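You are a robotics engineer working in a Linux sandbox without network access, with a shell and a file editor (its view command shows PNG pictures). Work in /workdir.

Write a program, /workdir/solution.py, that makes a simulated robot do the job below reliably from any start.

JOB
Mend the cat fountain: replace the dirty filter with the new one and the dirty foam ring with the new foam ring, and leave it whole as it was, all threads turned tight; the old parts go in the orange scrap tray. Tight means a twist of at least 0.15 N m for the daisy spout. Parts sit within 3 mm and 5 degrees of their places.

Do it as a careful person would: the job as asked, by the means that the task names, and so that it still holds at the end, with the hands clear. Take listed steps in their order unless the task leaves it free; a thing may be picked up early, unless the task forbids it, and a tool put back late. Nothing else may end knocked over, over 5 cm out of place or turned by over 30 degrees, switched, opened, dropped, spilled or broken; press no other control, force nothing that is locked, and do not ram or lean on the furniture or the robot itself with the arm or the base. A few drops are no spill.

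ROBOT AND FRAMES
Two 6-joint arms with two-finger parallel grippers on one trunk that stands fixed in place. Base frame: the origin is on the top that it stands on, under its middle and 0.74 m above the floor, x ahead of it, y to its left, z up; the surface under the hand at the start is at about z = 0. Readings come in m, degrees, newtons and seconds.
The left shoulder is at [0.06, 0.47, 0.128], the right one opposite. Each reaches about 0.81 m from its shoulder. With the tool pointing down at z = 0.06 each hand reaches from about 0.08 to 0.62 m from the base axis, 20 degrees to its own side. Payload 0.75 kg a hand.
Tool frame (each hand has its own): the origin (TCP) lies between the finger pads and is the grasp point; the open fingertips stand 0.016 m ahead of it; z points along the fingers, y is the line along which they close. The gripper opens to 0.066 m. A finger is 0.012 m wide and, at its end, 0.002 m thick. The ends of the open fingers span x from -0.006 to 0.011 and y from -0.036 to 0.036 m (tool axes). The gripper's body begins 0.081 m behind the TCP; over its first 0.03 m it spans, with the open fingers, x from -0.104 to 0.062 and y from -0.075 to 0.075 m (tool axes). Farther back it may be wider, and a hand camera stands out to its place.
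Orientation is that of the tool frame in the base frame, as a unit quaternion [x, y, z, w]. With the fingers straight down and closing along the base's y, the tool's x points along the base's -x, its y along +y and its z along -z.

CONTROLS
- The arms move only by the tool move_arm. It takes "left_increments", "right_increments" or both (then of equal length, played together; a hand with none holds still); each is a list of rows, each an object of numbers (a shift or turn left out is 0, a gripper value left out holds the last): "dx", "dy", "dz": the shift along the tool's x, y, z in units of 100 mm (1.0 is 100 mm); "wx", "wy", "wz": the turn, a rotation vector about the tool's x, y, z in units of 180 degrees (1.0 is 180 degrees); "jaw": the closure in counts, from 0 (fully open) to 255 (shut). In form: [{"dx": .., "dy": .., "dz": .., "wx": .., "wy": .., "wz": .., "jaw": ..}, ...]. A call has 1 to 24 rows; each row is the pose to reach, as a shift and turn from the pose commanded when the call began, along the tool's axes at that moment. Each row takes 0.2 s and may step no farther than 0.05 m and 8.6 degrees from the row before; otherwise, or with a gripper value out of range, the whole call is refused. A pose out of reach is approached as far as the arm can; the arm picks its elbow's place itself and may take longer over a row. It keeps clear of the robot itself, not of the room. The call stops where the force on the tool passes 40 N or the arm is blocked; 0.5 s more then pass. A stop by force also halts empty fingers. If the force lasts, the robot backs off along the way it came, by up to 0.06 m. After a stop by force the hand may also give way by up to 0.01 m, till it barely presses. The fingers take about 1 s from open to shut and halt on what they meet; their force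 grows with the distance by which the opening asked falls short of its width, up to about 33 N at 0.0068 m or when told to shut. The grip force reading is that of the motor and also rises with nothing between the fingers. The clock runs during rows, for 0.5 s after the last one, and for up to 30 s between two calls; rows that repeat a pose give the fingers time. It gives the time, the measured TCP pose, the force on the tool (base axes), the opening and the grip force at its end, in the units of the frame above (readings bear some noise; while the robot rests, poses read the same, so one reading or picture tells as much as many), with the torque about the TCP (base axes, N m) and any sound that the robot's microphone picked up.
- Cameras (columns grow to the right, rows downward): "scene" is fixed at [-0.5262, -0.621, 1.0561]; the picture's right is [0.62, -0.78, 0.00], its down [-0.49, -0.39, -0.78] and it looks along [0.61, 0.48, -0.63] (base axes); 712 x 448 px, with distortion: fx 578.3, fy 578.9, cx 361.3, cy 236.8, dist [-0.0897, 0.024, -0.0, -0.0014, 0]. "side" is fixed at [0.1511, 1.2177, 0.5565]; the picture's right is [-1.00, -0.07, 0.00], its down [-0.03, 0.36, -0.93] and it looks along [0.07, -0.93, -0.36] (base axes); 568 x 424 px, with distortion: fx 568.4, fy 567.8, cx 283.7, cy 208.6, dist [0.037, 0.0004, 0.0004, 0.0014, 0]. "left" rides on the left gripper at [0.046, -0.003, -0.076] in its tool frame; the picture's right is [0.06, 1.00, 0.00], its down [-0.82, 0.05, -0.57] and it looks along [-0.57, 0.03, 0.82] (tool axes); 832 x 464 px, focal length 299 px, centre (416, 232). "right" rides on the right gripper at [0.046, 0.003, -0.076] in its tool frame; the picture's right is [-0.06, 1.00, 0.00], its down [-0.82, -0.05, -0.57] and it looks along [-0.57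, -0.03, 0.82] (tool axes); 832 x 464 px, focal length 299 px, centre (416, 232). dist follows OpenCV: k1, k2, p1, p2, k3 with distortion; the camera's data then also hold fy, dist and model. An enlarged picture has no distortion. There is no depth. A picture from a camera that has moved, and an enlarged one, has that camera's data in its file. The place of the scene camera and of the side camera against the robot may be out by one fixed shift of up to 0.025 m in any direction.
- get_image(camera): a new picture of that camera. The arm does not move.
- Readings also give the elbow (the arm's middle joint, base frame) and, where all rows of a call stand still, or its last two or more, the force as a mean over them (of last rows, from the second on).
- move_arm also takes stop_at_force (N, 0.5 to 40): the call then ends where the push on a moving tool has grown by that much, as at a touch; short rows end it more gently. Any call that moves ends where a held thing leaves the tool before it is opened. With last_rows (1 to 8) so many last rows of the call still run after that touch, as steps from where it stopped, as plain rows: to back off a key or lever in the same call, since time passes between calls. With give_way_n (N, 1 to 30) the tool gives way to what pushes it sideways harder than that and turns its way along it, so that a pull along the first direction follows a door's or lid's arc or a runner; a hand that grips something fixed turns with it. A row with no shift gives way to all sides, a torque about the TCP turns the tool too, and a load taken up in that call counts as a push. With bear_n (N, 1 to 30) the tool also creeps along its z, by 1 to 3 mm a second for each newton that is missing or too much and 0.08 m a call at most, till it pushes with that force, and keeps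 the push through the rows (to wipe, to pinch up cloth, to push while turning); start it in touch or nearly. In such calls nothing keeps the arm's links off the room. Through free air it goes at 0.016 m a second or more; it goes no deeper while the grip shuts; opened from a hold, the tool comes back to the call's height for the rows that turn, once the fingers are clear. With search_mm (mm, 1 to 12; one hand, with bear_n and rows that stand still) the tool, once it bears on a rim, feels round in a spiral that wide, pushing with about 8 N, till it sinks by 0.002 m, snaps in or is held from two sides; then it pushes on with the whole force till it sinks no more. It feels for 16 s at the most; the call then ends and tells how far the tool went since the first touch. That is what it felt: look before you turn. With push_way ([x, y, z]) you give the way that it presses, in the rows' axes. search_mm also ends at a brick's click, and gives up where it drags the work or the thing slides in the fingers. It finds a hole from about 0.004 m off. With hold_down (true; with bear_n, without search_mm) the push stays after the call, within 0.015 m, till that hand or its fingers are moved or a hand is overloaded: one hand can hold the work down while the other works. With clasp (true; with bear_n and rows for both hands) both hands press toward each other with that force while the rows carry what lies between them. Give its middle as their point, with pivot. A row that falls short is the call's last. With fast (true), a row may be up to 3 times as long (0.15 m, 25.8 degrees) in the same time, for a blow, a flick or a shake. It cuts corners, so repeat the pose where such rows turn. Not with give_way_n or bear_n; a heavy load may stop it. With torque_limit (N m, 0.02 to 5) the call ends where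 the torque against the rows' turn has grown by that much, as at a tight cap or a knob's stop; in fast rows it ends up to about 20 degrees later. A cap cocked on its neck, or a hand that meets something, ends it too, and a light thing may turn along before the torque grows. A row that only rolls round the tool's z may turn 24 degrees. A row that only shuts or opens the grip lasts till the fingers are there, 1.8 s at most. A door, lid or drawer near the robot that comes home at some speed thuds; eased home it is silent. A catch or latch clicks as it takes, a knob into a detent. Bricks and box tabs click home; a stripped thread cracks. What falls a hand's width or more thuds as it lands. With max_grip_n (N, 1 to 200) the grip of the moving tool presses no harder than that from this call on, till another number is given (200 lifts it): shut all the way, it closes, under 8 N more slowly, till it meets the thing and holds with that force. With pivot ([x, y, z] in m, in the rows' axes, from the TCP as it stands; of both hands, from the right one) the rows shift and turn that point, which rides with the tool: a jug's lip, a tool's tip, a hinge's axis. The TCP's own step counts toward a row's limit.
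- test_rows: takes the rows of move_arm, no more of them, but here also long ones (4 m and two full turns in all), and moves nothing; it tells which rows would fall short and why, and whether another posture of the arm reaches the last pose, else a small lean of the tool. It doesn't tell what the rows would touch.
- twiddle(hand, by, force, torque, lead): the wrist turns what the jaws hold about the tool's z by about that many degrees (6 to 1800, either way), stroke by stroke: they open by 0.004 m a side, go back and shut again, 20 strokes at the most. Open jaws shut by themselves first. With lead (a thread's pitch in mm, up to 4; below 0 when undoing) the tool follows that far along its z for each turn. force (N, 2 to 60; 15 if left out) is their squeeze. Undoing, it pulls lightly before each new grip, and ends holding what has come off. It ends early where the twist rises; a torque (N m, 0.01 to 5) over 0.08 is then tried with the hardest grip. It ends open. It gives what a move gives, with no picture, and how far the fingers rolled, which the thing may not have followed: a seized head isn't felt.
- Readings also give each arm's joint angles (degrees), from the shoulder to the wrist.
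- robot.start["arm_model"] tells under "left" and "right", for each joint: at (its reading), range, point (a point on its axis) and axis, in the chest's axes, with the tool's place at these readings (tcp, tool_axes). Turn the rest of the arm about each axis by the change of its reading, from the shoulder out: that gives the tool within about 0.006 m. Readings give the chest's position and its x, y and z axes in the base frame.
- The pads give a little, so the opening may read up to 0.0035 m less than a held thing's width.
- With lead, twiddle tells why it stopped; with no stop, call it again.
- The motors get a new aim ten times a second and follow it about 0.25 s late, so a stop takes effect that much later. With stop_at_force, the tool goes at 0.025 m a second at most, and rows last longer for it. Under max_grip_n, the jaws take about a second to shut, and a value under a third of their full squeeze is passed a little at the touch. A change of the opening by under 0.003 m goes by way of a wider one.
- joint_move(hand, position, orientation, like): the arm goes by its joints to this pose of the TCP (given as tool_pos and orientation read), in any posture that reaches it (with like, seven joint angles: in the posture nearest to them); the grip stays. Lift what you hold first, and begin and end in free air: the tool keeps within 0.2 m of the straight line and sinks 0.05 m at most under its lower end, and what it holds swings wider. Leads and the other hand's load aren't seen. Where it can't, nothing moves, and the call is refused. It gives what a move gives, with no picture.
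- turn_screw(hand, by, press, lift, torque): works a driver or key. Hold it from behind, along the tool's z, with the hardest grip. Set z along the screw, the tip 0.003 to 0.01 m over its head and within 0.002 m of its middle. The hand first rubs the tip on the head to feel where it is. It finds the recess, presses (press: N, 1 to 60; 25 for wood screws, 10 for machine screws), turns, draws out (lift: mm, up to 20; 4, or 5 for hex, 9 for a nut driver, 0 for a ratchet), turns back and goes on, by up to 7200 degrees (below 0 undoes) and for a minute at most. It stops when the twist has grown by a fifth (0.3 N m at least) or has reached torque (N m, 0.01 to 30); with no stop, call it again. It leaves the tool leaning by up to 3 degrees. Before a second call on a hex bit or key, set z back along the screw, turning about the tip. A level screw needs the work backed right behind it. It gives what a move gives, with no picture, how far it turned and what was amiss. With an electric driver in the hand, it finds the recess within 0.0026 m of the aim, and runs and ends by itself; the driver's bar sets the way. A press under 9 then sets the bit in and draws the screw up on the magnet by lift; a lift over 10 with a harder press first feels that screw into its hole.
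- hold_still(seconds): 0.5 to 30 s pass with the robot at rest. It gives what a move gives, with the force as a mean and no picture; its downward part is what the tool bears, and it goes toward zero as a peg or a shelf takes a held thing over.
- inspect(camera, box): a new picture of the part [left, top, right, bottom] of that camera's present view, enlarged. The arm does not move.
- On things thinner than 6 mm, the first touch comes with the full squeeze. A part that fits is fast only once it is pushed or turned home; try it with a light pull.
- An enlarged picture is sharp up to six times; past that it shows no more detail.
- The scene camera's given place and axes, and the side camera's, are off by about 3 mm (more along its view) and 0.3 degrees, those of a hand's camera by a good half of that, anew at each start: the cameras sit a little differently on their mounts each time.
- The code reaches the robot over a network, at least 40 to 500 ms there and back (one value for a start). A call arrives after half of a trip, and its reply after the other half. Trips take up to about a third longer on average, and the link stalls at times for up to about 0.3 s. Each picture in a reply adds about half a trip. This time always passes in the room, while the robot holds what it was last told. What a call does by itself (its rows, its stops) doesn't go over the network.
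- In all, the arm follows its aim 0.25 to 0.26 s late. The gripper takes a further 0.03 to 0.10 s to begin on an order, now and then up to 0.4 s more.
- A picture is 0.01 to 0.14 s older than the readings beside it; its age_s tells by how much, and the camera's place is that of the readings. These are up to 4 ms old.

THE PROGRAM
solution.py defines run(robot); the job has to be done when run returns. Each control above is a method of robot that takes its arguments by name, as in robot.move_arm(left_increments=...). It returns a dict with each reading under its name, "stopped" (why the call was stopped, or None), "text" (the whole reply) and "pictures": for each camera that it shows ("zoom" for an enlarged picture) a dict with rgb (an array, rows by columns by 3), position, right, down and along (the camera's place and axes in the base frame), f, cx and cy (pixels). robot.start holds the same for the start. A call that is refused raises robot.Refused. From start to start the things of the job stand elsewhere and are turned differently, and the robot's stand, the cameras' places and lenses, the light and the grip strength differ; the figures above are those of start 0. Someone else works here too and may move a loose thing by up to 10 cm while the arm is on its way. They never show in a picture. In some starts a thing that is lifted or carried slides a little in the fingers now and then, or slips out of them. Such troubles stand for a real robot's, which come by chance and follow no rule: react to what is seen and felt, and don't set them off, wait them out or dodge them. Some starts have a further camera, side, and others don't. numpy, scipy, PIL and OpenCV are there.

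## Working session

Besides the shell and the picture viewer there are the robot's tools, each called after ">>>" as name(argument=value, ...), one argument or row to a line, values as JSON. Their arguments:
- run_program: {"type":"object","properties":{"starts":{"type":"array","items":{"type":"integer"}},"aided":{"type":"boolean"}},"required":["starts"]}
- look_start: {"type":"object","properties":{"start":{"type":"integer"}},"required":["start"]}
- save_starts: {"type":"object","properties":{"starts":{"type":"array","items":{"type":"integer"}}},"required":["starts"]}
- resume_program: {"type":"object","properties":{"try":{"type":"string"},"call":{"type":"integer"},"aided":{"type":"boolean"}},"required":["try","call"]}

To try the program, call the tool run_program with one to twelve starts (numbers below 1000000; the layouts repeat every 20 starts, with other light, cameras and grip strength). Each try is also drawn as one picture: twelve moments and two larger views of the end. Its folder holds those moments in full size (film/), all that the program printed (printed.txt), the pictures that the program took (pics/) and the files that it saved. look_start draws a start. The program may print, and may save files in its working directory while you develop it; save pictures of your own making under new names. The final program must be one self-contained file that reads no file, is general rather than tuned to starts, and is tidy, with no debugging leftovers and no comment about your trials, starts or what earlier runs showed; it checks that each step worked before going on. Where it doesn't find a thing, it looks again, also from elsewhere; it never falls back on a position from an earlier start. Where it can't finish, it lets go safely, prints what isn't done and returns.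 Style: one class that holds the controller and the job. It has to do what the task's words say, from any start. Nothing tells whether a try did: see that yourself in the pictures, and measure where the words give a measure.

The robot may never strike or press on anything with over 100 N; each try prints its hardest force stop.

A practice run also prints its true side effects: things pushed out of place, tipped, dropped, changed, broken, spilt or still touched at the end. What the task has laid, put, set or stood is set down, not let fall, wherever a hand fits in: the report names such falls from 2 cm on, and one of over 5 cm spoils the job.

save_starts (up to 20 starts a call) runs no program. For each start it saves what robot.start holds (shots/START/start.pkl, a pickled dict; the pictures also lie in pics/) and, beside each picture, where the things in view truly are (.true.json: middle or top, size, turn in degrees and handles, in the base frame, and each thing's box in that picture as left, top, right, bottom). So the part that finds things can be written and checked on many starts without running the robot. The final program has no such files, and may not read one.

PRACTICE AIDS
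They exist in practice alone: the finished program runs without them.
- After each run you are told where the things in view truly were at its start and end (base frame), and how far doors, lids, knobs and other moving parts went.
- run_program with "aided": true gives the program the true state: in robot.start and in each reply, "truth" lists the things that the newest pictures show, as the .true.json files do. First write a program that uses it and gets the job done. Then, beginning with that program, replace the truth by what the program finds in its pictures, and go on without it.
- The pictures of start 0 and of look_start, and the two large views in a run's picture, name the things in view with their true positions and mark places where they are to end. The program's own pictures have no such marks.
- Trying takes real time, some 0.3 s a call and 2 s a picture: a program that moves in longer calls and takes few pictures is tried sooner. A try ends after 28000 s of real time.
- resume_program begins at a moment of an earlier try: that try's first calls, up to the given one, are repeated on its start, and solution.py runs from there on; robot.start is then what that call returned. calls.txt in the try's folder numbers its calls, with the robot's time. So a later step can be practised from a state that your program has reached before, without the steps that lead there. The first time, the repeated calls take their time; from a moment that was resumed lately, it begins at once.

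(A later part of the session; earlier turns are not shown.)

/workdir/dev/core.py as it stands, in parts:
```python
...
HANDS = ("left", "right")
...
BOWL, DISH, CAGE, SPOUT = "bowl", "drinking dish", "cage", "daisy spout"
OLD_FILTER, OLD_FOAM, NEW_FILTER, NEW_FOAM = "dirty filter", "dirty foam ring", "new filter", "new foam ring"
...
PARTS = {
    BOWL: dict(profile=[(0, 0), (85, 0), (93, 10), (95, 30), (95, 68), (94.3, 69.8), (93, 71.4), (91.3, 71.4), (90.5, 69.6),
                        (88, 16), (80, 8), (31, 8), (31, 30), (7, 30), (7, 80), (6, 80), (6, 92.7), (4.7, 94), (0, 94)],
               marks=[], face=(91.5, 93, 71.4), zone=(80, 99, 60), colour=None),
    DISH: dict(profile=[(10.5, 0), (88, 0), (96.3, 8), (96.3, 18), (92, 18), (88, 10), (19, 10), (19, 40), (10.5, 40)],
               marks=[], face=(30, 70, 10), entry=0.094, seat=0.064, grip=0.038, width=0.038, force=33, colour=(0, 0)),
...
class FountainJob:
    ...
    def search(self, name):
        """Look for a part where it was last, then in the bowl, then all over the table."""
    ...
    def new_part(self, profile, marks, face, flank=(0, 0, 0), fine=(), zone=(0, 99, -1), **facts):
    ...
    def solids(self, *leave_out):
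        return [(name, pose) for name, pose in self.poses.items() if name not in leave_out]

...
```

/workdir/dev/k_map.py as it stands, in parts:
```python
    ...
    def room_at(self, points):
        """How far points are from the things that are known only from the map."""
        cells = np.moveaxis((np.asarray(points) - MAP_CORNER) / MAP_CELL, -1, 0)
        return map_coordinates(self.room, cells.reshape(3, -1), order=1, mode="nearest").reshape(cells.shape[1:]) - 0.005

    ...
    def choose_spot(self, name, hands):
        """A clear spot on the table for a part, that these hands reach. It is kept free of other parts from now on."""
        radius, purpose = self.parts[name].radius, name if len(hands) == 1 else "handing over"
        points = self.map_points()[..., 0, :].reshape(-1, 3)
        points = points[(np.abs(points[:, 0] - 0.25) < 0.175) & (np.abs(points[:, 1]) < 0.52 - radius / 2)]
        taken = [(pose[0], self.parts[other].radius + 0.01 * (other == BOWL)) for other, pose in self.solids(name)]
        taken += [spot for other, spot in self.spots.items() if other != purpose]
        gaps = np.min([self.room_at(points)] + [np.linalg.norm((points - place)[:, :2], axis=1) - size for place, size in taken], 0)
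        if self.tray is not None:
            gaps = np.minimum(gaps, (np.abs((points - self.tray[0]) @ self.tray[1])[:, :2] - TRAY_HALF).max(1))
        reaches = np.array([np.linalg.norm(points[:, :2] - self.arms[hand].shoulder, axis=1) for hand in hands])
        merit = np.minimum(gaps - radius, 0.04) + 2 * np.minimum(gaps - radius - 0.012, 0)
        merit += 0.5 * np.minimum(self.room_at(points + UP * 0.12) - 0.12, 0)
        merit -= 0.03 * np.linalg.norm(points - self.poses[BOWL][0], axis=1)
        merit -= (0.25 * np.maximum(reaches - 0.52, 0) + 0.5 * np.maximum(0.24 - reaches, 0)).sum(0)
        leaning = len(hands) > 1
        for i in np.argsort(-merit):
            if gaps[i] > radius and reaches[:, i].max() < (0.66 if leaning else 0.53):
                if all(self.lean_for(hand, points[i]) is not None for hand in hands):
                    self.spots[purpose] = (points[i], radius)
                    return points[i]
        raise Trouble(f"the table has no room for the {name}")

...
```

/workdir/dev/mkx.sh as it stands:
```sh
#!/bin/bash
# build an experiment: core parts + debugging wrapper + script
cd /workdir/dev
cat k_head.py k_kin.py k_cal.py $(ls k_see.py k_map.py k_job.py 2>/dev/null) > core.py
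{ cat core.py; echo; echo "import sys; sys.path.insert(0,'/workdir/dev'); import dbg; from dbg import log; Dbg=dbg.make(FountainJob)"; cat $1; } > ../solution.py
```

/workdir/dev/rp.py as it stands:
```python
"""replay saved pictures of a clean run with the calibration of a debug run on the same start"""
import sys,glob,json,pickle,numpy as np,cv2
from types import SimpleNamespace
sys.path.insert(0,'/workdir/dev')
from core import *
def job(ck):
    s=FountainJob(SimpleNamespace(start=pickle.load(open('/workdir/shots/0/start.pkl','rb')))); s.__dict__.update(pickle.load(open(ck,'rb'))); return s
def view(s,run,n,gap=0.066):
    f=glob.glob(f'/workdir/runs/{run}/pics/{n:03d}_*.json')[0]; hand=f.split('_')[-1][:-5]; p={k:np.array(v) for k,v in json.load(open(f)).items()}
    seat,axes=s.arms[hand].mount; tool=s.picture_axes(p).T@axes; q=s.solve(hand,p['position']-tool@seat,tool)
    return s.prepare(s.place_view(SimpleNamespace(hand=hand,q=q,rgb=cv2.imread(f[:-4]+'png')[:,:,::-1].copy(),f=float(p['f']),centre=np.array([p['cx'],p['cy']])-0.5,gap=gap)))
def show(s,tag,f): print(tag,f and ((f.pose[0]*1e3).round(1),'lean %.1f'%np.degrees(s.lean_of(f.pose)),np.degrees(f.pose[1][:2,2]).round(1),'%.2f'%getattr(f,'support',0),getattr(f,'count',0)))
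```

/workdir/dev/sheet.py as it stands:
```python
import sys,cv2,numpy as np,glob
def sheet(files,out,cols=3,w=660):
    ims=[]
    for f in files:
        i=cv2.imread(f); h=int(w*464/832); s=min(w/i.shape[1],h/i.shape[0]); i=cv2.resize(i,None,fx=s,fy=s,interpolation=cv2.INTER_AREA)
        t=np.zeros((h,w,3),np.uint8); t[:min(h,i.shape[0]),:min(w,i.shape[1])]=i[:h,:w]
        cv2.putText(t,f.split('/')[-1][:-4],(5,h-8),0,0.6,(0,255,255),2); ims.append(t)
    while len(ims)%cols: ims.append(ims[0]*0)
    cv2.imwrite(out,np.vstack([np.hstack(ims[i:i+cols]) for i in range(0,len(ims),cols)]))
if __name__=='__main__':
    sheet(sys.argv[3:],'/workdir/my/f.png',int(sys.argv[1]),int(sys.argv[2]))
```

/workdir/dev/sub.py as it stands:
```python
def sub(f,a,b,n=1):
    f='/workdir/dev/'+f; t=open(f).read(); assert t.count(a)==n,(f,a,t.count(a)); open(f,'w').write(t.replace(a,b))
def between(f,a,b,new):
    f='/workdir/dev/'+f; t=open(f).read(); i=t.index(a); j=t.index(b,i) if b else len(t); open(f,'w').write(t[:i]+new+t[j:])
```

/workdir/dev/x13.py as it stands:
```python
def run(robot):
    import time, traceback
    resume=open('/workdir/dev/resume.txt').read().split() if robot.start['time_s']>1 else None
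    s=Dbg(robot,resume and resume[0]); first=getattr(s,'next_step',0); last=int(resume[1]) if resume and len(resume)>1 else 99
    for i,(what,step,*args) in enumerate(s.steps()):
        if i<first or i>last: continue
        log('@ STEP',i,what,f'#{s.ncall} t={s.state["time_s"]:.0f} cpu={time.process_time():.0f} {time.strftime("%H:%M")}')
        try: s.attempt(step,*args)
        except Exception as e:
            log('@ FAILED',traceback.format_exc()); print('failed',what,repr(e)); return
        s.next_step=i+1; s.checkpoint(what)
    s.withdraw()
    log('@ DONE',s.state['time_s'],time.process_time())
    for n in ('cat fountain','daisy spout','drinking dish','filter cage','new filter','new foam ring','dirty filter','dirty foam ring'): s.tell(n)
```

View /workdir/my/f.png

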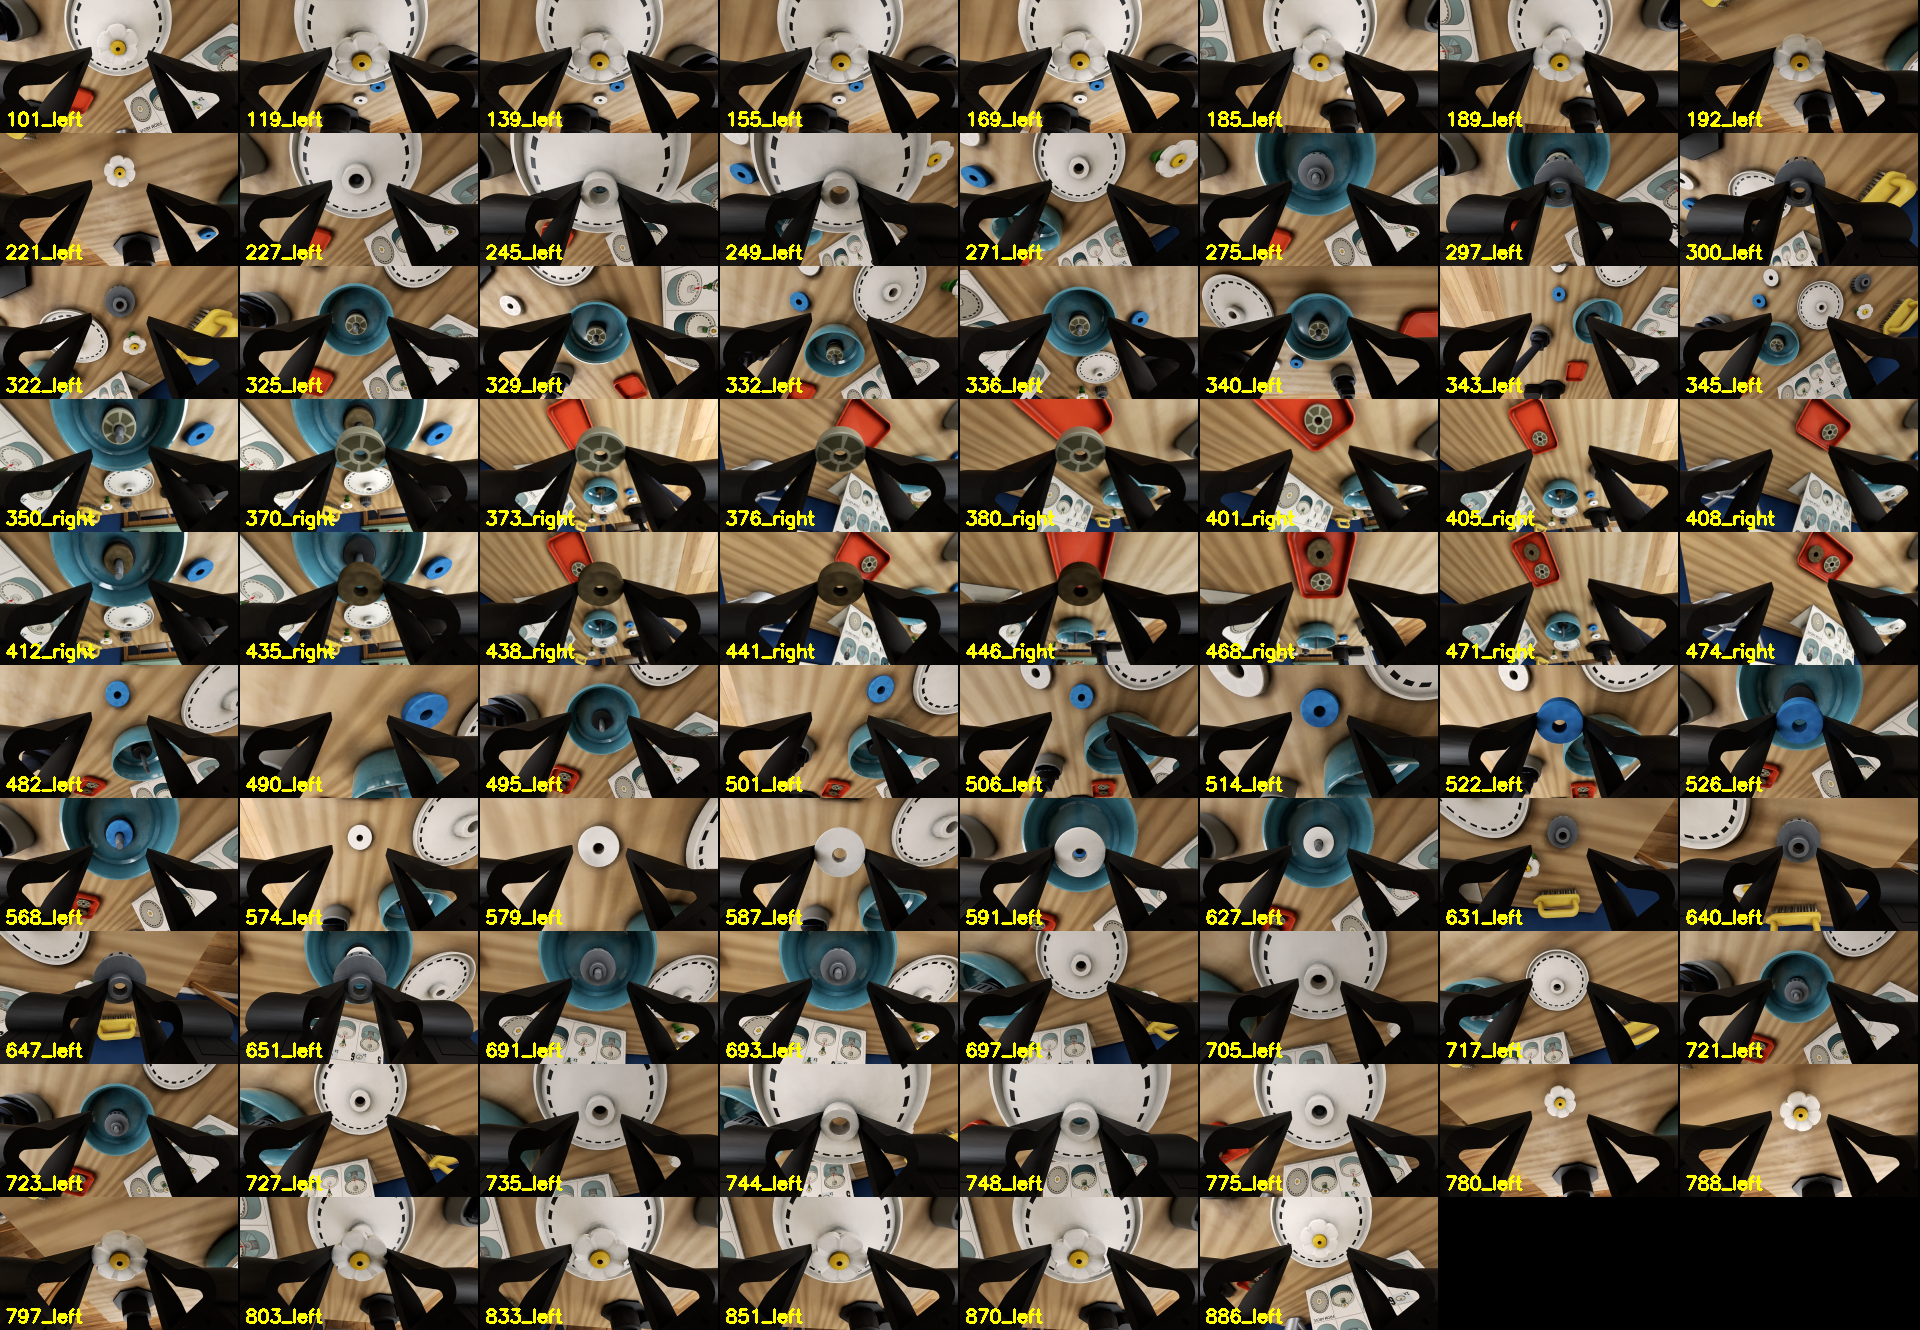

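```bash
cd /workdir; cat > dev/tail.sh <<'E'
#!/bin/bash
# the last N hand pictures of some runs on one sheet
N=$1; shift; cd /workdir; python dev/sheet.py 10 190 $(for r in "$@"; do ls runs/$r/pics/*_{left,right}.png | sort -t/ -k4 -n | tail -n $N; done)
E
chmod +x dev/tail.sh; dev/tail.sh 40 043_start408 043_start409
```

```text
(no output)
```

View /workdir/my/f.png

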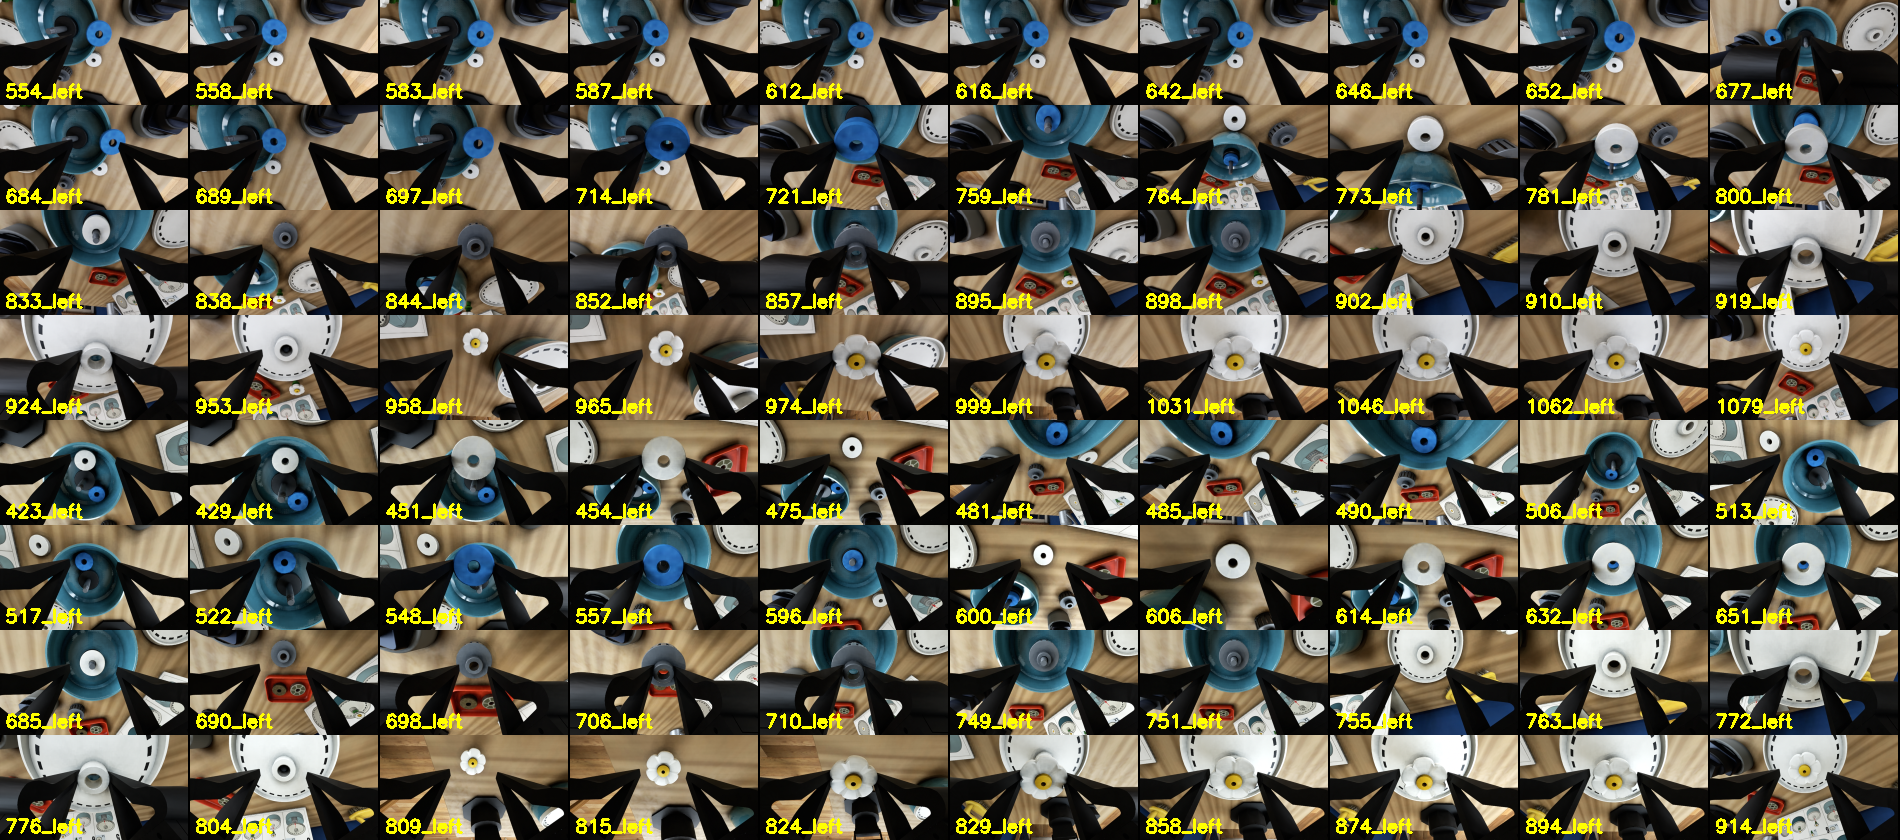

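```bash
cd /workdir; ls -d runs/*start16 runs/*start116 runs/*start136 runs/*start216 2>/dev/null; for d in runs/*start16 runs/*start116 runs/*start136 runs/*start216; do echo "=== $d"; sed -n '/^import sys; sys.path.insert/,$p' $d/solution.py | tail -n +2 | grep -v "^def run\|import time" | cut -c1-210 | head -42; done | head -150
```

```text
runs/015_start16
runs/022_start16
runs/024_start16
runs/025_start116
runs/026_start116
runs/027_start116
runs/028_start116
runs/029_start116
runs/030_start136
runs/033_start216
=== runs/015_start16
def at(s,h,xy,z,yaw=None,step=0.03,swing=False,settle=True,**kw):
    R=s.downward(s.bearing(h,xy) if yaw is None else yaw); p=np.r_[xy,z]
    s.move(h,p,R,step=step,swing=swing,**kw)
    if settle: s.settle(h,p,R,within=0.001,tries=3)
def orbit(s,h,c,zs=(0.16,0.19),back=0.07):
    for side,b,z,pitch in((0,back,zs[1],0),(-50,back+0.03,zs[0],-10),(50,back+0.04,zs[0],-15),(0,0.0,zs[0],15),(0,0.17,zs[0]-0.02,-25)):
        v=s.viewpoint(h,c,side*DEG,b,z,pitch*DEG)
        if v: s.move(h,*v,swing=True); s.call('hold_still',seconds=0.5); s.look(h)
def setdown(s,h,xy,z,name,swing=True):
    at(s,h,s.pose(h)[0][:2],0.16,settle=False); at(s,h,xy,0.16,swing=swing,settle=False); at(s,h,xy,z+0.01); at(s,h,xy,z,step=0.003,settle=False); s.look(h); s.tell(name)
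    s.set_fingers(h,OPEN); at(s,h,xy,0.11,settle=False); s.look(h); s.tell(name); at(s,h,xy,0.17,settle=False)
def t2a(s,h,name):
    a=s.arms[h]; f=np.array(s.truths['cat fountain']['centre'][:2]); p=np.array(s.truths[name]['centre'][:2])
    d=s.angle_of(a.fountain-a.shoulder)-s.angle_of(f-a.shoulder)
    return a.shoulder+s.turn(UP*d)[:2,:2]@(p-a.shoulder)
def spot(s,h,r,taken):
    f=np.array(s.truths['cat fountain']['centre'][:2]); best=None
    for x in np.arange(0.05,0.5,0.01):
        for y in np.arange(-0.3,0.72,0.01):
            p=np.array([x,y]); d=np.linalg.norm(p-s.arms[h].shoulder)
            if d<0.15+r or d>0.48: continue
            m=np.linalg.norm(p)-0.1-r
            for t in s.truths.values():
                if 'centre' not in t: continue
                a=np.radians(t['yaw']); q=np.array([[np.cos(a),np.sin(a)],[-np.sin(a),np.cos(a)]])@(p-t['centre'][:2]); hs=np.array(t['size'][:2])/2
                e=np.linalg.norm(q)-hs[0] if abs(hs[0]-hs[1])<0.003 else np.linalg.norm(np.maximum(abs(q)-hs,0))
                m=min(m,e-r)
            for q,rr in taken: m=min(m,np.linalg.norm(p-q)-r-rr)
            sc=min(m,0.05)-0.02*np.linalg.norm(p-f)
            if best is None or sc>best[0]: best=(sc,p)
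    log('spot',best); taken.append((best[1],r)); return best[1]
    s=Dbg(robot); h='left'; s.park('right'); s.park('left')
    log('cal',s.calibrate(h,np.array(s.truths['cat fountain']['centre'][:2]))); c=s.arms[h].fountain; z=0.136
    taken=[]; dp=spot(s,h,0.097,taken); sp=spot(s,h,0.04,taken); s.taken=taken
    at(s,h,c,0.18,swing=True); at(s,h,c,z,step=0.01)
    for k in range(4):
        s.roll(h,150*DEG-s.wrist(h)); R=s.downward(s.yaw(h)); s.settle(h,np.r_[c,z],R,tries=3)
        s.set_fingers(h,0,15)
        for i in range(3):
            z+=0.003*100/360; s.move(h,np.r_[c,z],s.downward(s.yaw(h)+100*DEG))
        if k<3: s.set_fingers(h,OPEN)
    s.move(h,np.r_[c,z+0.04],s.downward(s.yaw(h)),step=0.006); s.roll(h,-s.wrist(h)); s.look(h); s.tell('daisy spout','cat fountain')
=== runs/022_start16
    resume=open('/workdir/dev/resume.txt').read().split() if robot.start['time_s']>1 else None
    s=Dbg(robot,resume and resume[0]); first=getattr(s,'next_step',0); last=int(resume[1]) if resume and len(resume)>1 else 99
    for i,(what,step,*args) in enumerate(s.steps()):
        if i<first or i>last: continue
        log('@ STEP',i,what,f'#{s.ncall} t={s.state["time_s"]:.0f} cpu={time.process_time():.0f} {time.strftime("%H:%M")}')
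        try: s.attempt(step,*args)
        except Exception as e:
            log('@ FAILED',traceback.format_exc()); print('failed',what,repr(e)); return
        s.next_step=i+1; s.checkpoint(what)
    s.withdraw()
    log('@ DONE',s.state['time_s'],time.process_time())
    for n in ('cat fountain','daisy spout','drinking dish','filter cage','new filter','new foam ring','dirty filter','dirty foam ring'): s.tell(n)
=== runs/024_start16
def resumed(robot):
    import glob,pickle
    t=robot.start['time_s']
    for f in open('/workdir/dev/resume.txt').read().split('\n'):
        if f.strip():
            f=f.split()
            if abs(pickle.load(open(f[0],'rb'))['state']['time_s']-t)<8: return Dbg(robot,f[0]),f[1:]
    raise SystemError('no checkpoint for %s'%t)
def rep(s,h,name,tag):
    s.call('get_image',camera=h); b=s.truths['cat fountain']; r=s.truths[name]; d=np.array(r['centre'])-b['centre']
    log('@ ',tag,'bowl',b['centre'],b.get('tilt'),b.get('yaw'),'ring',r['centre'],r.get('tilt'),r.get('yaw'),'rel r %.0f z %.0f'%(np.hypot(*d[:2])*1e3,d[2]*1e3+47),'tcp',(s.pose(h)[0]*1e3).round(1),'F',s.state[
    s,_=resumed(robot); h='left'; n=NEW_FOAM
    s.approach(h,n,0); rep(s,h,n,'open')
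    s.set_fingers(h,0); rep(s,h,n,'shut')
    p,R=s.pose(h)
    try:
        for k in (2,4,6,8):
            s.glide(h,p+UP*k*0.001,R,stride=0.002); rep(s,h,n,f'up {k}')
        for k in range(3):
            s.call('hold_still',seconds=8); rep(s,h,n,'held')
        for ax in (0,1,2):
            for a in (8,-8,8,-8,0):
                s.move(h,p+UP*0.008,R@s.turn(np.eye(3)[ax]*a*DEG)); rep(s,h,n,f'wiggle {ax} {a}')
        for k in (12,16,20):
            s.glide(h,p+UP*k*0.001,R,stride=0.002); rep(s,h,n,f'up {k}')
    except Trouble as e: log('@',e)
=== runs/025_start116
    resume=open('/workdir/dev/resume.txt').read().split() if robot.start['time_s']>1 else None
    s=Dbg(robot,resume and resume[0]); first=getattr(s,'next_step',0); last=int(resume[1]) if resume and len(resume)>1 else 99
    for i,(what,step,*args) in enumerate(s.steps()):
        if i<first or i>last: continue
        log('@ STEP',i,what,f'#{s.ncall} t={s.state["time_s"]:.0f} cpu={time.process_time():.0f} {time.strftime("%H:%M")}')
        try: s.attempt(step,*args)
        except Exception as e:
            log('@ FAILED',traceback.format_exc()); print('failed',what,repr(e)); return
        s.next_step=i+1; s.checkpoint(what)
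    s.withdraw()
    log('@ DONE',s.state['time_s'],time.process_time())
    for n in ('cat fountain','daisy spout','drinking dish','filter cage','new filter','new foam ring','dirty filter','dirty foam ring'): s.tell(n)
=== runs/026_start116
def resumed(robot):
    import glob,pickle
    t=robot.start['time_s']
    for f in open('/workdir/dev/resume.txt').read().split('\n'):
        if f.strip():
            f=f.split()
            if abs(pickle.load(open(f[0],'rb'))['state']['time_s']-t)<8:
                s=Dbg(robot,f[0]); s.__dict__.setdefault('misses',dict.fromkeys(PARTS,0)); return s,f[1:]
    raise SystemError('no checkpoint for %s'%t)
def rep(s,h,name,tag):
    s.call('get_image',camera=h); b=s.truths['cat fountain']; r=s.truths[name]; d=np.array(r['centre'])-b['centre']; p,R=s.pose(h)
    log('@ ',tag,'t%.0f'%s.state['time_s'],'bowl',b['centre'],b.get('tilt'),b.get('yaw'),'ring',r['centre'],r.get('tilt'),r.get('yaw'),'r %.0f z %.0f az %.0f'%(np.hypot(*d[:2])*1e3,d[2]*1e3+47,np.degrees(s.angl
    return np.array(r['centre'])
    s,_=resumed(robot); h='left'; n=NEW_FOAM
    s.approach(h,n,0); c=rep(s,h,n,'open'); p,R=s.pose(h); off=p-c
    try:
        for cycle,(opening,lift,wait) in enumerate([(.047,.005,2)]*4+[(.049,.005,2)]*3+[(.045,.008,1)]*3):
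            s.set_fingers(h,opening)
            q,_=s.pose(h); s.drive(h,s.line(h,q+UP*lift,R,0.004,eased=False)); rep(s,h,n,f'{cycle} up')
            s.call('hold_still',seconds=wait); rep(s,h,n,f'{cycle} held')
            s.set_fingers(h,.062); c=rep(s,h,n,f'{cycle} open')
            s.settle(h,c+off,R)
    except Trouble as e: log('@',e)
=== runs/027_start116
def resumed(robot):
    import glob,pickle
    t=robot.start['time_s']
    f=min(open('/workdir/dev/resume.txt').read().split(),key=lambda f:np.abs(np.array(pickle.load(open(f,'rb'))['state']['left_joint angles'])-robot.start['left_joint angles']).sum()+np.abs(np.array(pickle.load
    s=Dbg(robot,f); s.__dict__.setdefault('misses',dict.fromkeys(PARTS,0)); log('@ resumed',f); return s,None
def rep(s,h,name,tag):
    s.call('get_image',camera=h); b=s.truths['cat fountain']; r=s.truths[name]; d=np.array(r['centre'])-b['centre']; p,R=s.pose(h)
    log('@ ',tag,'t%.0f'%s.state['time_s'],'bowl',b['centre'],b.get('tilt'),b.get('yaw'),'ring',r['centre'],r.get('tilt'),r.get('yaw'),'r %.0f z %.0f az %.0f'%(np.hypot(*d[:2])*1e3,d[2]*1e3+47,np.degrees(s.angl
    return np.array(r['centre'])
    s,_=resumed(robot); h='left'; n=NEW_FOAM
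    s.approach(h,n,0); c=rep(s,h,n,'open'); p,R=s.pose(h); off=p-c
    try:
        for cycle,(opening,lift,wait) in enumerate([(.047,.005,2)]*4+[(.049,.005,2)]*3+[(.045,.008,1)]*3):
            s.set_fingers(h,opening)
            q,_=s.pose(h); s.drive(h,s.line(h,q+UP*lift,R,0.004,eased=False)); rep(s,h,n,f'{cycle} up')
            s.call('hold_still',seconds=wait); rep(s,h,n,f'{cycle} held')
            s.set_fingers(h,.062); c=rep(s,h,n,f'{cycle} open')
            s.settle(h,c+off,R)
    except Trouble as e: log('@',e)
=== runs/028_start116
def resumed(robot):
    import glob,pickle
    t=robot.start['time_s']
    f=min(open('/workdir/dev/resume.txt').read().split(),key=lambda f:np.abs(np.array(pickle.load(open(f,'rb'))['state']['left_joint angles'])-robot.start['left_joint angles']).sum()+np.abs(np.array(pickle.load
    s=Dbg(robot,f); s.__dict__.setdefault('misses',dict.fromkeys(PARTS,0)); log('@ resumed',f); return s,None
def rep(s,h,name,tag):
    s.call('get_image',camera=h); b=s.truths['cat fountain']; r=s.truths[name]; d=np.array(r['centre'])-b['centre']; p,R=s.pose(h)
    log('@ ',tag,'t%.0f'%s.state['time_s'],'bowl',b['centre'],b.get('tilt'),b.get('yaw'),'ring',r['centre'],r.get('tilt'),r.get('yaw'),'r %.0f z %.0f az %.0f'%(np.hypot(*d[:2])*1e3,d[2]*1e3+47,np.degrees(s.angl
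    return np.array(r['centre'])
```

```bash
cd /workdir; for r in 028 029; do sed -n '/^def run/,$p' runs/${r}_start116/solution.py | tail -n +2 | cut -c1-200; grep '^@' runs/${r}_start116/dbg.txt | sed 's/bowl \[[^]]*\]/b/; s/ring \[[^]]*\]/r/; s/tcp \[[^]]*\]//' | cut -c1-150 | awk 'NR<4 || NR%4==0' | head -12; done; ls runs/029_start116 runs/033_start216 runs/025_start116| tr '\n' ' '; ls runs/033_start216/v | tail -8
```

```text
    s,_=resumed(robot); h='left'; n=NEW_FOAM
    v=s.look(h); s.see([v],BOWL,None)
    B=s.poses[BOWL][0]; c=rep(s,h,n,'start'); u=(c-s.truths['cat fountain']['centre'])*[1,1,0]; u/=np.linalg.norm(u)
    yaw=s.angle_of(u)+np.pi/2; R=s.downward(yaw); p=B+u*0.048+UP*0.034
    s.travel(h,p,R); v=s.look(h); s.see([v],BOWL,None); B=s.poses[BOWL][0]; p=B+u*0.048+UP*0.034
    s.set_fingers(h,0.012); s.settle(h,p+UP*0.07,R); s.glide(h,p,R,stride=0.008); rep(s,h,n,'down')
    try:
        for o in (.018,.022,.026,.030,.034,.04,.066):
            s.set_fingers(h,o); rep(s,h,n,f'open {o}')
            s.bear(h,0.006); s.call('hold_still',seconds=2); rep(s,h,n,'held')
        for k in range(3):
            s.call('hold_still',seconds=8); rep(s,h,n,'held')
    except Trouble as e: log('@',e)
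@ resumed /workdir/runs/025_start116/ck423.pkl
@  start t747 b 0 -56.0 r 7 -78.0 r 89 z 17 az -68 inhand [-123.  122.  107.] z136.8 Fz -5.5 gap 66.1 0.0
@  down t779 b 0 -56.0 r 7 -78.0 r 89 z 17 az -68 inhand [  1. -42.  17.] z34.1 Fz 5.2 gap 11.3 0.1
@  open 0.018 t782 b 0 -56.0 r 7 -78.0 r 89 z 17 az -68 inhand [  1. -42.  17.] z33.5 Fz -0.1 gap 18.7 0.2
@  open 0.026 t800 b 0 -55.0 r 8 -78.0 r 89 z 17 az -69 inhand [  9. -41.  18.] z34.6 Fz 20.1 gap 21.5 0.2
@  open 0.034 t825 b 0 -55.0 r 8 -77.0 r 89 z 17 az -69 inhand [ 22. -40.  21.] z37.9 Fz 0.1 gap 28.5 0.0
@  open 0.066 t851 b 0 -55.0 r 8 -77.0 r 89 z 17 az -69 inhand [ 24. -39.  20.] z38.0 Fz 1.3 gap 29.0 0.1
@  held t884 b 0 -55.0 r 7 -78.0 r 89 z 17 az -69 inhand [ 24. -40.  20.] z37.9 Fz 19.9 gap 29.0 0.1
    s,_=resumed(robot); h='left'; n=NEW_FOAM
    v=s.look(h); s.see([v],BOWL,None)
    B=s.poses[BOWL][0]; c=rep(s,h,n,'start'); u=(c-s.truths['cat fountain']['centre'])*[1,1,0]; u/=np.linalg.norm(u)
    try:
        s.pick(h,NEW_FILTER,0); s.set_down(h,B+u*0.147); s.tell('new filter')
        yaw=s.angle_of(u)+np.pi/2; R=s.turn(np.cross(UP,u)*5*DEG)@s.downward(yaw); p=B+u*0.093+UP*0.068
        s.travel(h,p,R); v=s.look(h); s.see([v],BOWL,None); B=s.poses[BOWL][0]; p=B+u*0.093+UP*0.068
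        s.set_fingers(h,0.03); s.settle(h,p+UP*0.035,R); s.glide(h,p,R,stride=0.008); rep(s,h,n,'down')
        s.set_fingers(h,0); rep(s,h,n,'shut')
        s.glide(h,p+UP*0.018,R,stride=0.006); rep(s,h,n,'up')
        s.move(h,p+UP*0.018+u*0.017,R,step=0.004); rep(s,h,n,'out'); s.tell('new filter')
        for k in (0.008,0.002,-0.004,-0.01):
            s.move(h,p+UP*k+u*0.017,R,step=0.004); rep(s,h,n,f'press {k}')
            for i in range(2):
                s.call('hold_still',seconds=8); rep(s,h,n,'held')
        s.tell('new filter')
        for i in range(4):
            s.call('hold_still',seconds=10); rep(s,h,n,'held')
    except Trouble as e: log('@',e)
@ resumed /workdir/runs/025_start116/ck423.pkl
@  start t747 b 0 -56.0 r 7 -78.0 r 89 z 17 az -68 inhand [-123.  122.  107.] z136.8 Fz -5.6 gap 66.1 0.0
@  down t851 b 0 -56.0 r 7 -78.0 r 89 z 17 az -68 inhand [ 2. -2. 51.] z67.8 Fz 5.4 gap 30.0 0.1
@  shut t853 b 0 -56.0 r 7 -78.0 r 89 z 17 az -68 inhand [ 2. -2. 50.] z66.5 Fz 7.6 gap 7.2 30.3
@  held t875 b 3 -56.0 r 5 -78.0 r 90 z 21 az -69 inhand [ 3. -3. 50.] z75.6 Fz -3.0 gap 7.0 31.5
@  held t906 b 3 -55.0 r 5 -77.0 r 90 z 21 az -69 inhand [ 4. -3. 50.] z75.1 Fz 19.0 gap 7.1 31.1
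@  press -0.01 t931 b 3 -55.0 r 5 -77.0 r 91 z 21 az -68 inhand [ 4. -3. 45.] z70.5 Fz 23.0 gap 8.1 30.9
@  held t974 b 3 -55.0 r 5 -78.0 r 91 z 21 az -68 inhand [ 3. -3. 41.] z66.7 Fz 21.9 gap 8.2 31.4
runs/025_start116: calls.txt ck173.pkl ck215.pkl ck261.pkl ck264.pkl ck313.pkl ck368.pkl ck423.pkl ck76.pkl dbg.txt dyn.pkl film.png printed.txt solution.py v  runs/029_start116: calls.txt dbg.txt dyn.pkl film.png printed.txt solution.py v  runs/033_start216: calls.txt ck180.pkl ck222.pkl ck269.pkl ck278.pkl ck330.pkl ck438.pkl ck496.pkl ck76.pkl dbg.txt dyn.pkl film.png printed.txt solution.py v 618.pkl
618.png
621.pkl
621.png
627.pkl
627.png
630.pkl
630.png
```

```bash
cd /workdir; python - <<'E'
import cv2,numpy as np,glob
fs=sorted(glob.glob('runs/033_start216/v/*.png'))[-4:]+sorted(glob.glob('runs/029_start116/v/*.png'))[-1:]+sorted(glob.glob('runs/027_start116/v/*.png'))[-1:]
import sys; sys.path.insert(0,'dev'); from sheet import sheet; sheet(fs,'my/f.png',3,660)
E
```

```text
(no output)
```

View /workdir/my/f.png

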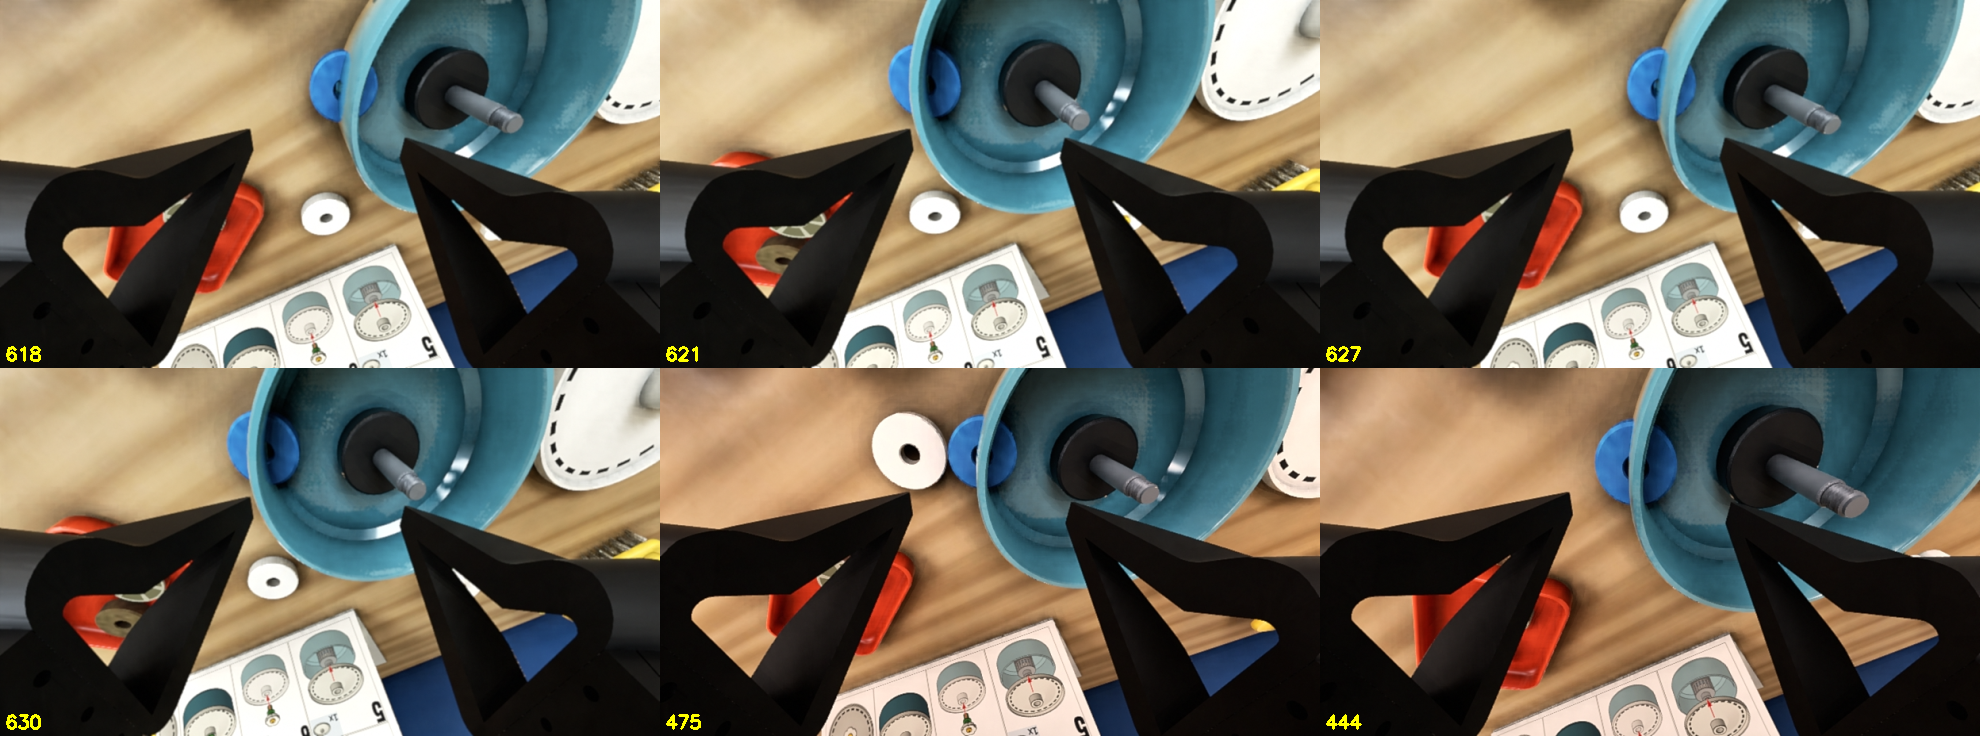

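```bash
cd /workdir; cat > dev/t38.py <<'E'
import glob,re,sys
for f in sorted(glob.glob('/workdir/runs/*/dbg.txt')):
    if int(f.split('/')[3][:3])<int(sys.argv[1]): continue
    L=open(f).read().split('\n'); name=None; prev=None; grip=None
    for l in L:
        m=re.match(r'> pick \w+ (.*) t=',l)
        if m: name=m[1]
        m=re.match(r"#(\d+) t=(\d+) move_arm (\{.*?\}) p \[(.*?)\].* gap ([\d.]+) ([\d.]+)(.*)",l)
        if not m: continue
        cur=(int(m[1]),[round(float(x)) for x in m[4].split()],float(m[5]),float(m[6]))
        if 'max_grip' in m[3]: grip=cur if cur[3]>5 else None
        elif grip and prev and (abs(cur[2]-prev[2])>6 or 'left the tool' in m[7]): print(f.split('/')[3],name,'grip',grip[:2],'prev',prev[:2],'now',cur,'LEFT' if 'left the tool' in m[7] else ''); grip=None
        prev=cur
E
python dev/t38.py 20 | cut -c1-170
```

```text
021_start3 dirty foam ring grip (426, [225, 94, 48]) prev (457, [276, -471, 282]) now (458, [61, 180, 298], 66.1, 0.0) 
022_start16 new foam ring grip (510, [200, 113, 23]) prev (511, [198, 114, 31]) now (512, [201, 112, 51], 28.9, 0.0) LEFT
022_start16 new foam ring grip (543, [211, 103, 23]) prev (544, [211, 104, 34]) now (545, [212, 103, 51], 40.8, 0.0) LEFT
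022_start16 new foam ring grip (575, [216, 102, 23]) prev (576, [215, 104, 32]) now (577, [218, 101, 50], 32.9, 0.1) LEFT
022_start16 new foam ring grip (614, [212, 104, 24]) prev (615, [210, 104, 34]) now (616, [213, 101, 50], 34.9, 0.2) LEFT
022_start17 new filter grip (551, [218, 209, 77]) prev (552, [217, 210, 84]) now (553, [218, 206, 107], 38.1, 0.2) LEFT
022_start17 new filter grip (575, [223, 210, 78]) prev (576, [224, 211, 88]) now (577, [224, 208, 105], 29.2, 0.1) LEFT
022_start17 new filter grip (599, [223, 212, 81]) prev (600, [223, 214, 91]) now (601, [222, 212, 110], 38.2, 0.0) LEFT
022_start8 new foam ring grip (416, [95, 87, 46]) prev (417, [93, 90, 56]) now (418, [95, 84, 74], 37.8, 0.0) LEFT
022_start8 new foam ring grip (448, [95, 92, 51]) prev (449, [94, 90, 60]) now (450, [96, 91, 79], 33.3, 0.0) LEFT
022_start8 new foam ring grip (479, [94, 96, 52]) prev (480, [93, 97, 62]) now (481, [94, 93, 82], 36.5, 0.0) LEFT
023_start8 None grip (415, [99, 84, 51]) prev (443, [100, 85, 56]) now (445, [102, 83, 65], 9.0, 32.5) 
024_start16 None grip (506, [201, 113, 24]) prev (510, [201, 112, 27]) now (511, [199, 113, 29], 12.3, 31.6) 
025_start107 drinking dish grip (555, [308, 499, 37]) prev (555, [308, 499, 37]) now (556, [309, 500, 147], 0.0, 24.3) LEFT
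025_start116 new foam ring grip (489, [230, 89, 25]) prev (491, [231, 89, 28]) now (495, [234, 90, 32], 38.7, 5.2) 
030_start128 new foam ring grip (486, [83, 60, 73]) prev (486, [83, 60, 73]) now (487, [80, 57, 89], 22.8, 0.0) LEFT
030_start128 new foam ring grip (549, [87, 64, 80]) prev (549, [87, 64, 80]) now (550, [81, 54, 83], 48.0, 0.1) LEFT
030_start148 new foam ring grip (453, [100, 98, 75]) prev (453, [100, 98, 75]) now (454, [95, 87, 77], 49.3, 0.1) LEFT
030_start148 new foam ring grip (491, [112, 108, 78]) prev (491, [112, 108, 78]) now (492, [103, 100, 80], 49.6, 0.1) LEFT
030_start148 new foam ring grip (526, [108, 127, 81]) prev (526, [108, 127, 81]) now (527, [111, 109, 82], 48.0, 0.5) LEFT
030_start148 new foam ring grip (571, [109, 125, 93]) prev (573, [112, 126, 111]) now (574, [108, 123, 118], 34.0, 0.1) LEFT
031_start148 None grip (457, [89, 78, 70]) prev (457, [89, 78, 70]) now (459, [87, 81, 73], 9.5, 33.4) 
032_start148 new foam ring grip (527, [89, 88, 72]) prev (534, [89, 88, 77]) now (537, [88, 80, 86], 0.2, 24.8) LEFT
032_start148 new foam ring grip (569, [87, 114, 79]) prev (579, [88, 113, 89]) now (586, [86, 110, 97], 0.0, 17.5) LEFT
033_start208 new foam ring grip (514, [86, 87, 73]) prev (537, [88, 84, 93]) now (540, [86, 81, 101], 0.0, 25.6) LEFT
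033_start208 new foam ring grip (571, [83, 106, 78]) prev (573, [83, 107, 82]) now (578, [84, 102, 91], 0.1, 23.7) LEFT
033_start213 new filter grip (401, [120, 283, 41]) prev (411, [208, 88, 127]) now (414, [207, 88, 56], 44.2, 7.6) LEFT
033_start228 new foam ring grip (516, [88, 86, 70]) prev (519, [87, 87, 74]) now (524, [87, 83, 82], 7.0, 32.9) 
033_start228 new foam ring grip (573, [89, 118, 77]) prev (577, [89, 119, 81]) now (586, [89, 115, 94], 0.1, 22.1) LEFT
033_start237 new filter grip (514, [214, 209, 70]) prev (516, [213, 209, 74]) now (521, [215, 206, 82], 7.4, 33.3) 
035_start208 new foam ring grip (613, [88, 80, 78]) prev (616, [88, 81, 84]) now (619, [86, 77, 99], 0.0, 16.2) LEFT
035_start228 new foam ring grip (619, [87, 86, 79]) prev (623, [87, 86, 86]) now (624, [85, 86, 103], 38.9, 5.9) LEFT
035_start248 new foam ring grip (620, [85, 57, 80]) prev (627, [81, 54, 100]) now (628, [80, 52, 110], 30.5, 0.1) LEFT
035_start248 new foam ring grip (659, [80, 56, 82]) prev (663, [78, 57, 98]) now (664, [79, 56, 117], 31.0, 0.0) LEFT
036_start213 daisy spout grip (288, [231, 170, 52]) prev (356, [233, 170, 170]) now (359, [238, 166, 120], 41.8, 32.7) 
041_start306 cage grip (284, [192, 27, 84]) prev (284, [192, 27, 84]) now (285, [192, 26, 97], 19.5, 0.2) 
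041_start328 new foam ring grip (611, [88, 88, 77]) prev (618, [83, 84, 97]) now (619, [82, 83, 103], 29.3, 0.0) LEFT
```

```bash
cd /workdir/dev; python - <<'E'
from sub import *
sub('k_map.py','merit -= 0.03 * np.linalg.norm(points - self.poses[BOWL][0], axis=1)','merit -= 0.03 * np.abs(np.linalg.norm(points - self.poses[BOWL][0], axis=1) - 0.26 * (name == SPOUT))')
E
./mkx.sh x13.py; cat > t39.py <<'E'
from rp import *
import re
done=set()
for d in sorted(glob.glob('/workdir/runs/0[34]*_start*'))[::-1]:
    k=int(d.split('start')[1])%20
    try: m=re.search(r'CHECKPOINT (\d+) look over',open(d+'/dbg.txt').read())
    except: continue
    if not m or k in done: continue
    done.add(k); s=job(f'{d}/ck{m[1]}.pkl'); s.parts={n:s.new_part(**f) for n,f in PARTS.items()}; s.spots={}; out=[]
    for n,h in((OLD_FILTER,HANDS),(DISH,[s.main]),(SPOUT,[s.main]),(CAGE,[s.main]),(NEW_FILTER,[s.main])):
        try:
            p=s.choose_spot(n,h); r=s.parts[n].radius
            g=min([float(s.room_at(p[None])[0])]+[np.linalg.norm((p-q)[:2])-z for q,z in list(s.spots.values())[:-1]]+[np.linalg.norm((p-P[0])[:2])-s.parts[o].radius for o,P in s.solids(n)])-r
            out.append('%4d %4d g%3d b%3d'%(*(p[:2]*1e3),g*1e3,np.linalg.norm(p-s.poses[BOWL][0])*1e3))
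        except Trouble as e: out.append('NONE')
    print('%2d'%k,' | '.join(out))
E
python t39.py | sort -n
```

```text
 0  150  -10 g 68 b233 |  380  399 g 41 b246 |   80  109 g 49 b174 |  150   69 g 19 b158 |  390  229 g 45 b169
 1  150  -40 g 48 b173 |  300  399 g 42 b298 |   80  229 g 43 b202 |   80  140 g 29 b164 |  420  500 g 31 b431
 2  200   30 g 50 b175 |  310 -370 g 50 b241 |  420 -240 g 45 b188 |  420 -500 g 41 b398 |  420  -90 g 37 b161
 3  120  -40 g 49 b173 |  280  330 g 50 b241 |  420  419 g 42 b377 |  339  490 g 42 b411 |  150  240 g 33 b167
 5  210   10 g 50 b174 |  380  389 g 50 b242 |   80  229 g 90 b222 |  120  120 g 50 b178 |  130  -50 g 44 b268
 6   80 -150 g 86 b211 |  310  310 g 47 b305 |  300  480 g 45 b465 |  420  439 g 41 b470 |  240  179 g 23 b160
 8  120  -70 g 49 b173 |  400  199 g 50 b242 |  290  330 g 45 b260 |  200  270 g 48 b178 |  350   39 g 43 b174
 9  200   20 g 49 b173 |  310  359 g 51 b242 |  120  -20 g 33 b205 |  280   79 g 39 b172 |  310  199 g 35 b168
12  230   20 g113 b237 |  400  470 g 51 b243 |  110   79 g 78 b257 |  339   69 g 48 b177 |  139  199 g 49 b173
13  130   39 g 52 b214 |  290  369 g 50 b241 |  270  109 g 46 b234 |  250  209 g 36 b173 |  390  500 g 39 b398
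14  260  -10 g 48 b173 |  139  109 g 45 b284 |  420  320 g 72 b263 |  380  229 g 35 b177 |  339  379 g 43 b332
15  139   30 g 48 b173 |  420  470 g 12 b362 |  420  300 g 45 b217 |  110  199 g 48 b177 |  220  -30 g 44 b176
16  170   30 g 50 b174 |  360  399 g 50 b241 |   80  120 g 56 b180 |  420  229 g 48 b177 |  320   20 g 56 b180
17  190   10 g 49 b173 |  370  379 g 51 b242 |   80  130 g 89 b213 |  130  219 g 42 b177 |  220  310 g 41 b175
18  190   20 g 48 b173 |  420  470 g 37 b369 |  110  -40 g 44 b241 |  339  260 g 49 b177 |  280   49 g 38 b176
19  110   99 g 49 b173 |   80 -240 g 28 b227 |  400 -229 g 80 b269 |  350 -140 g 42 b174 |  400 -330 g 44 b345
```

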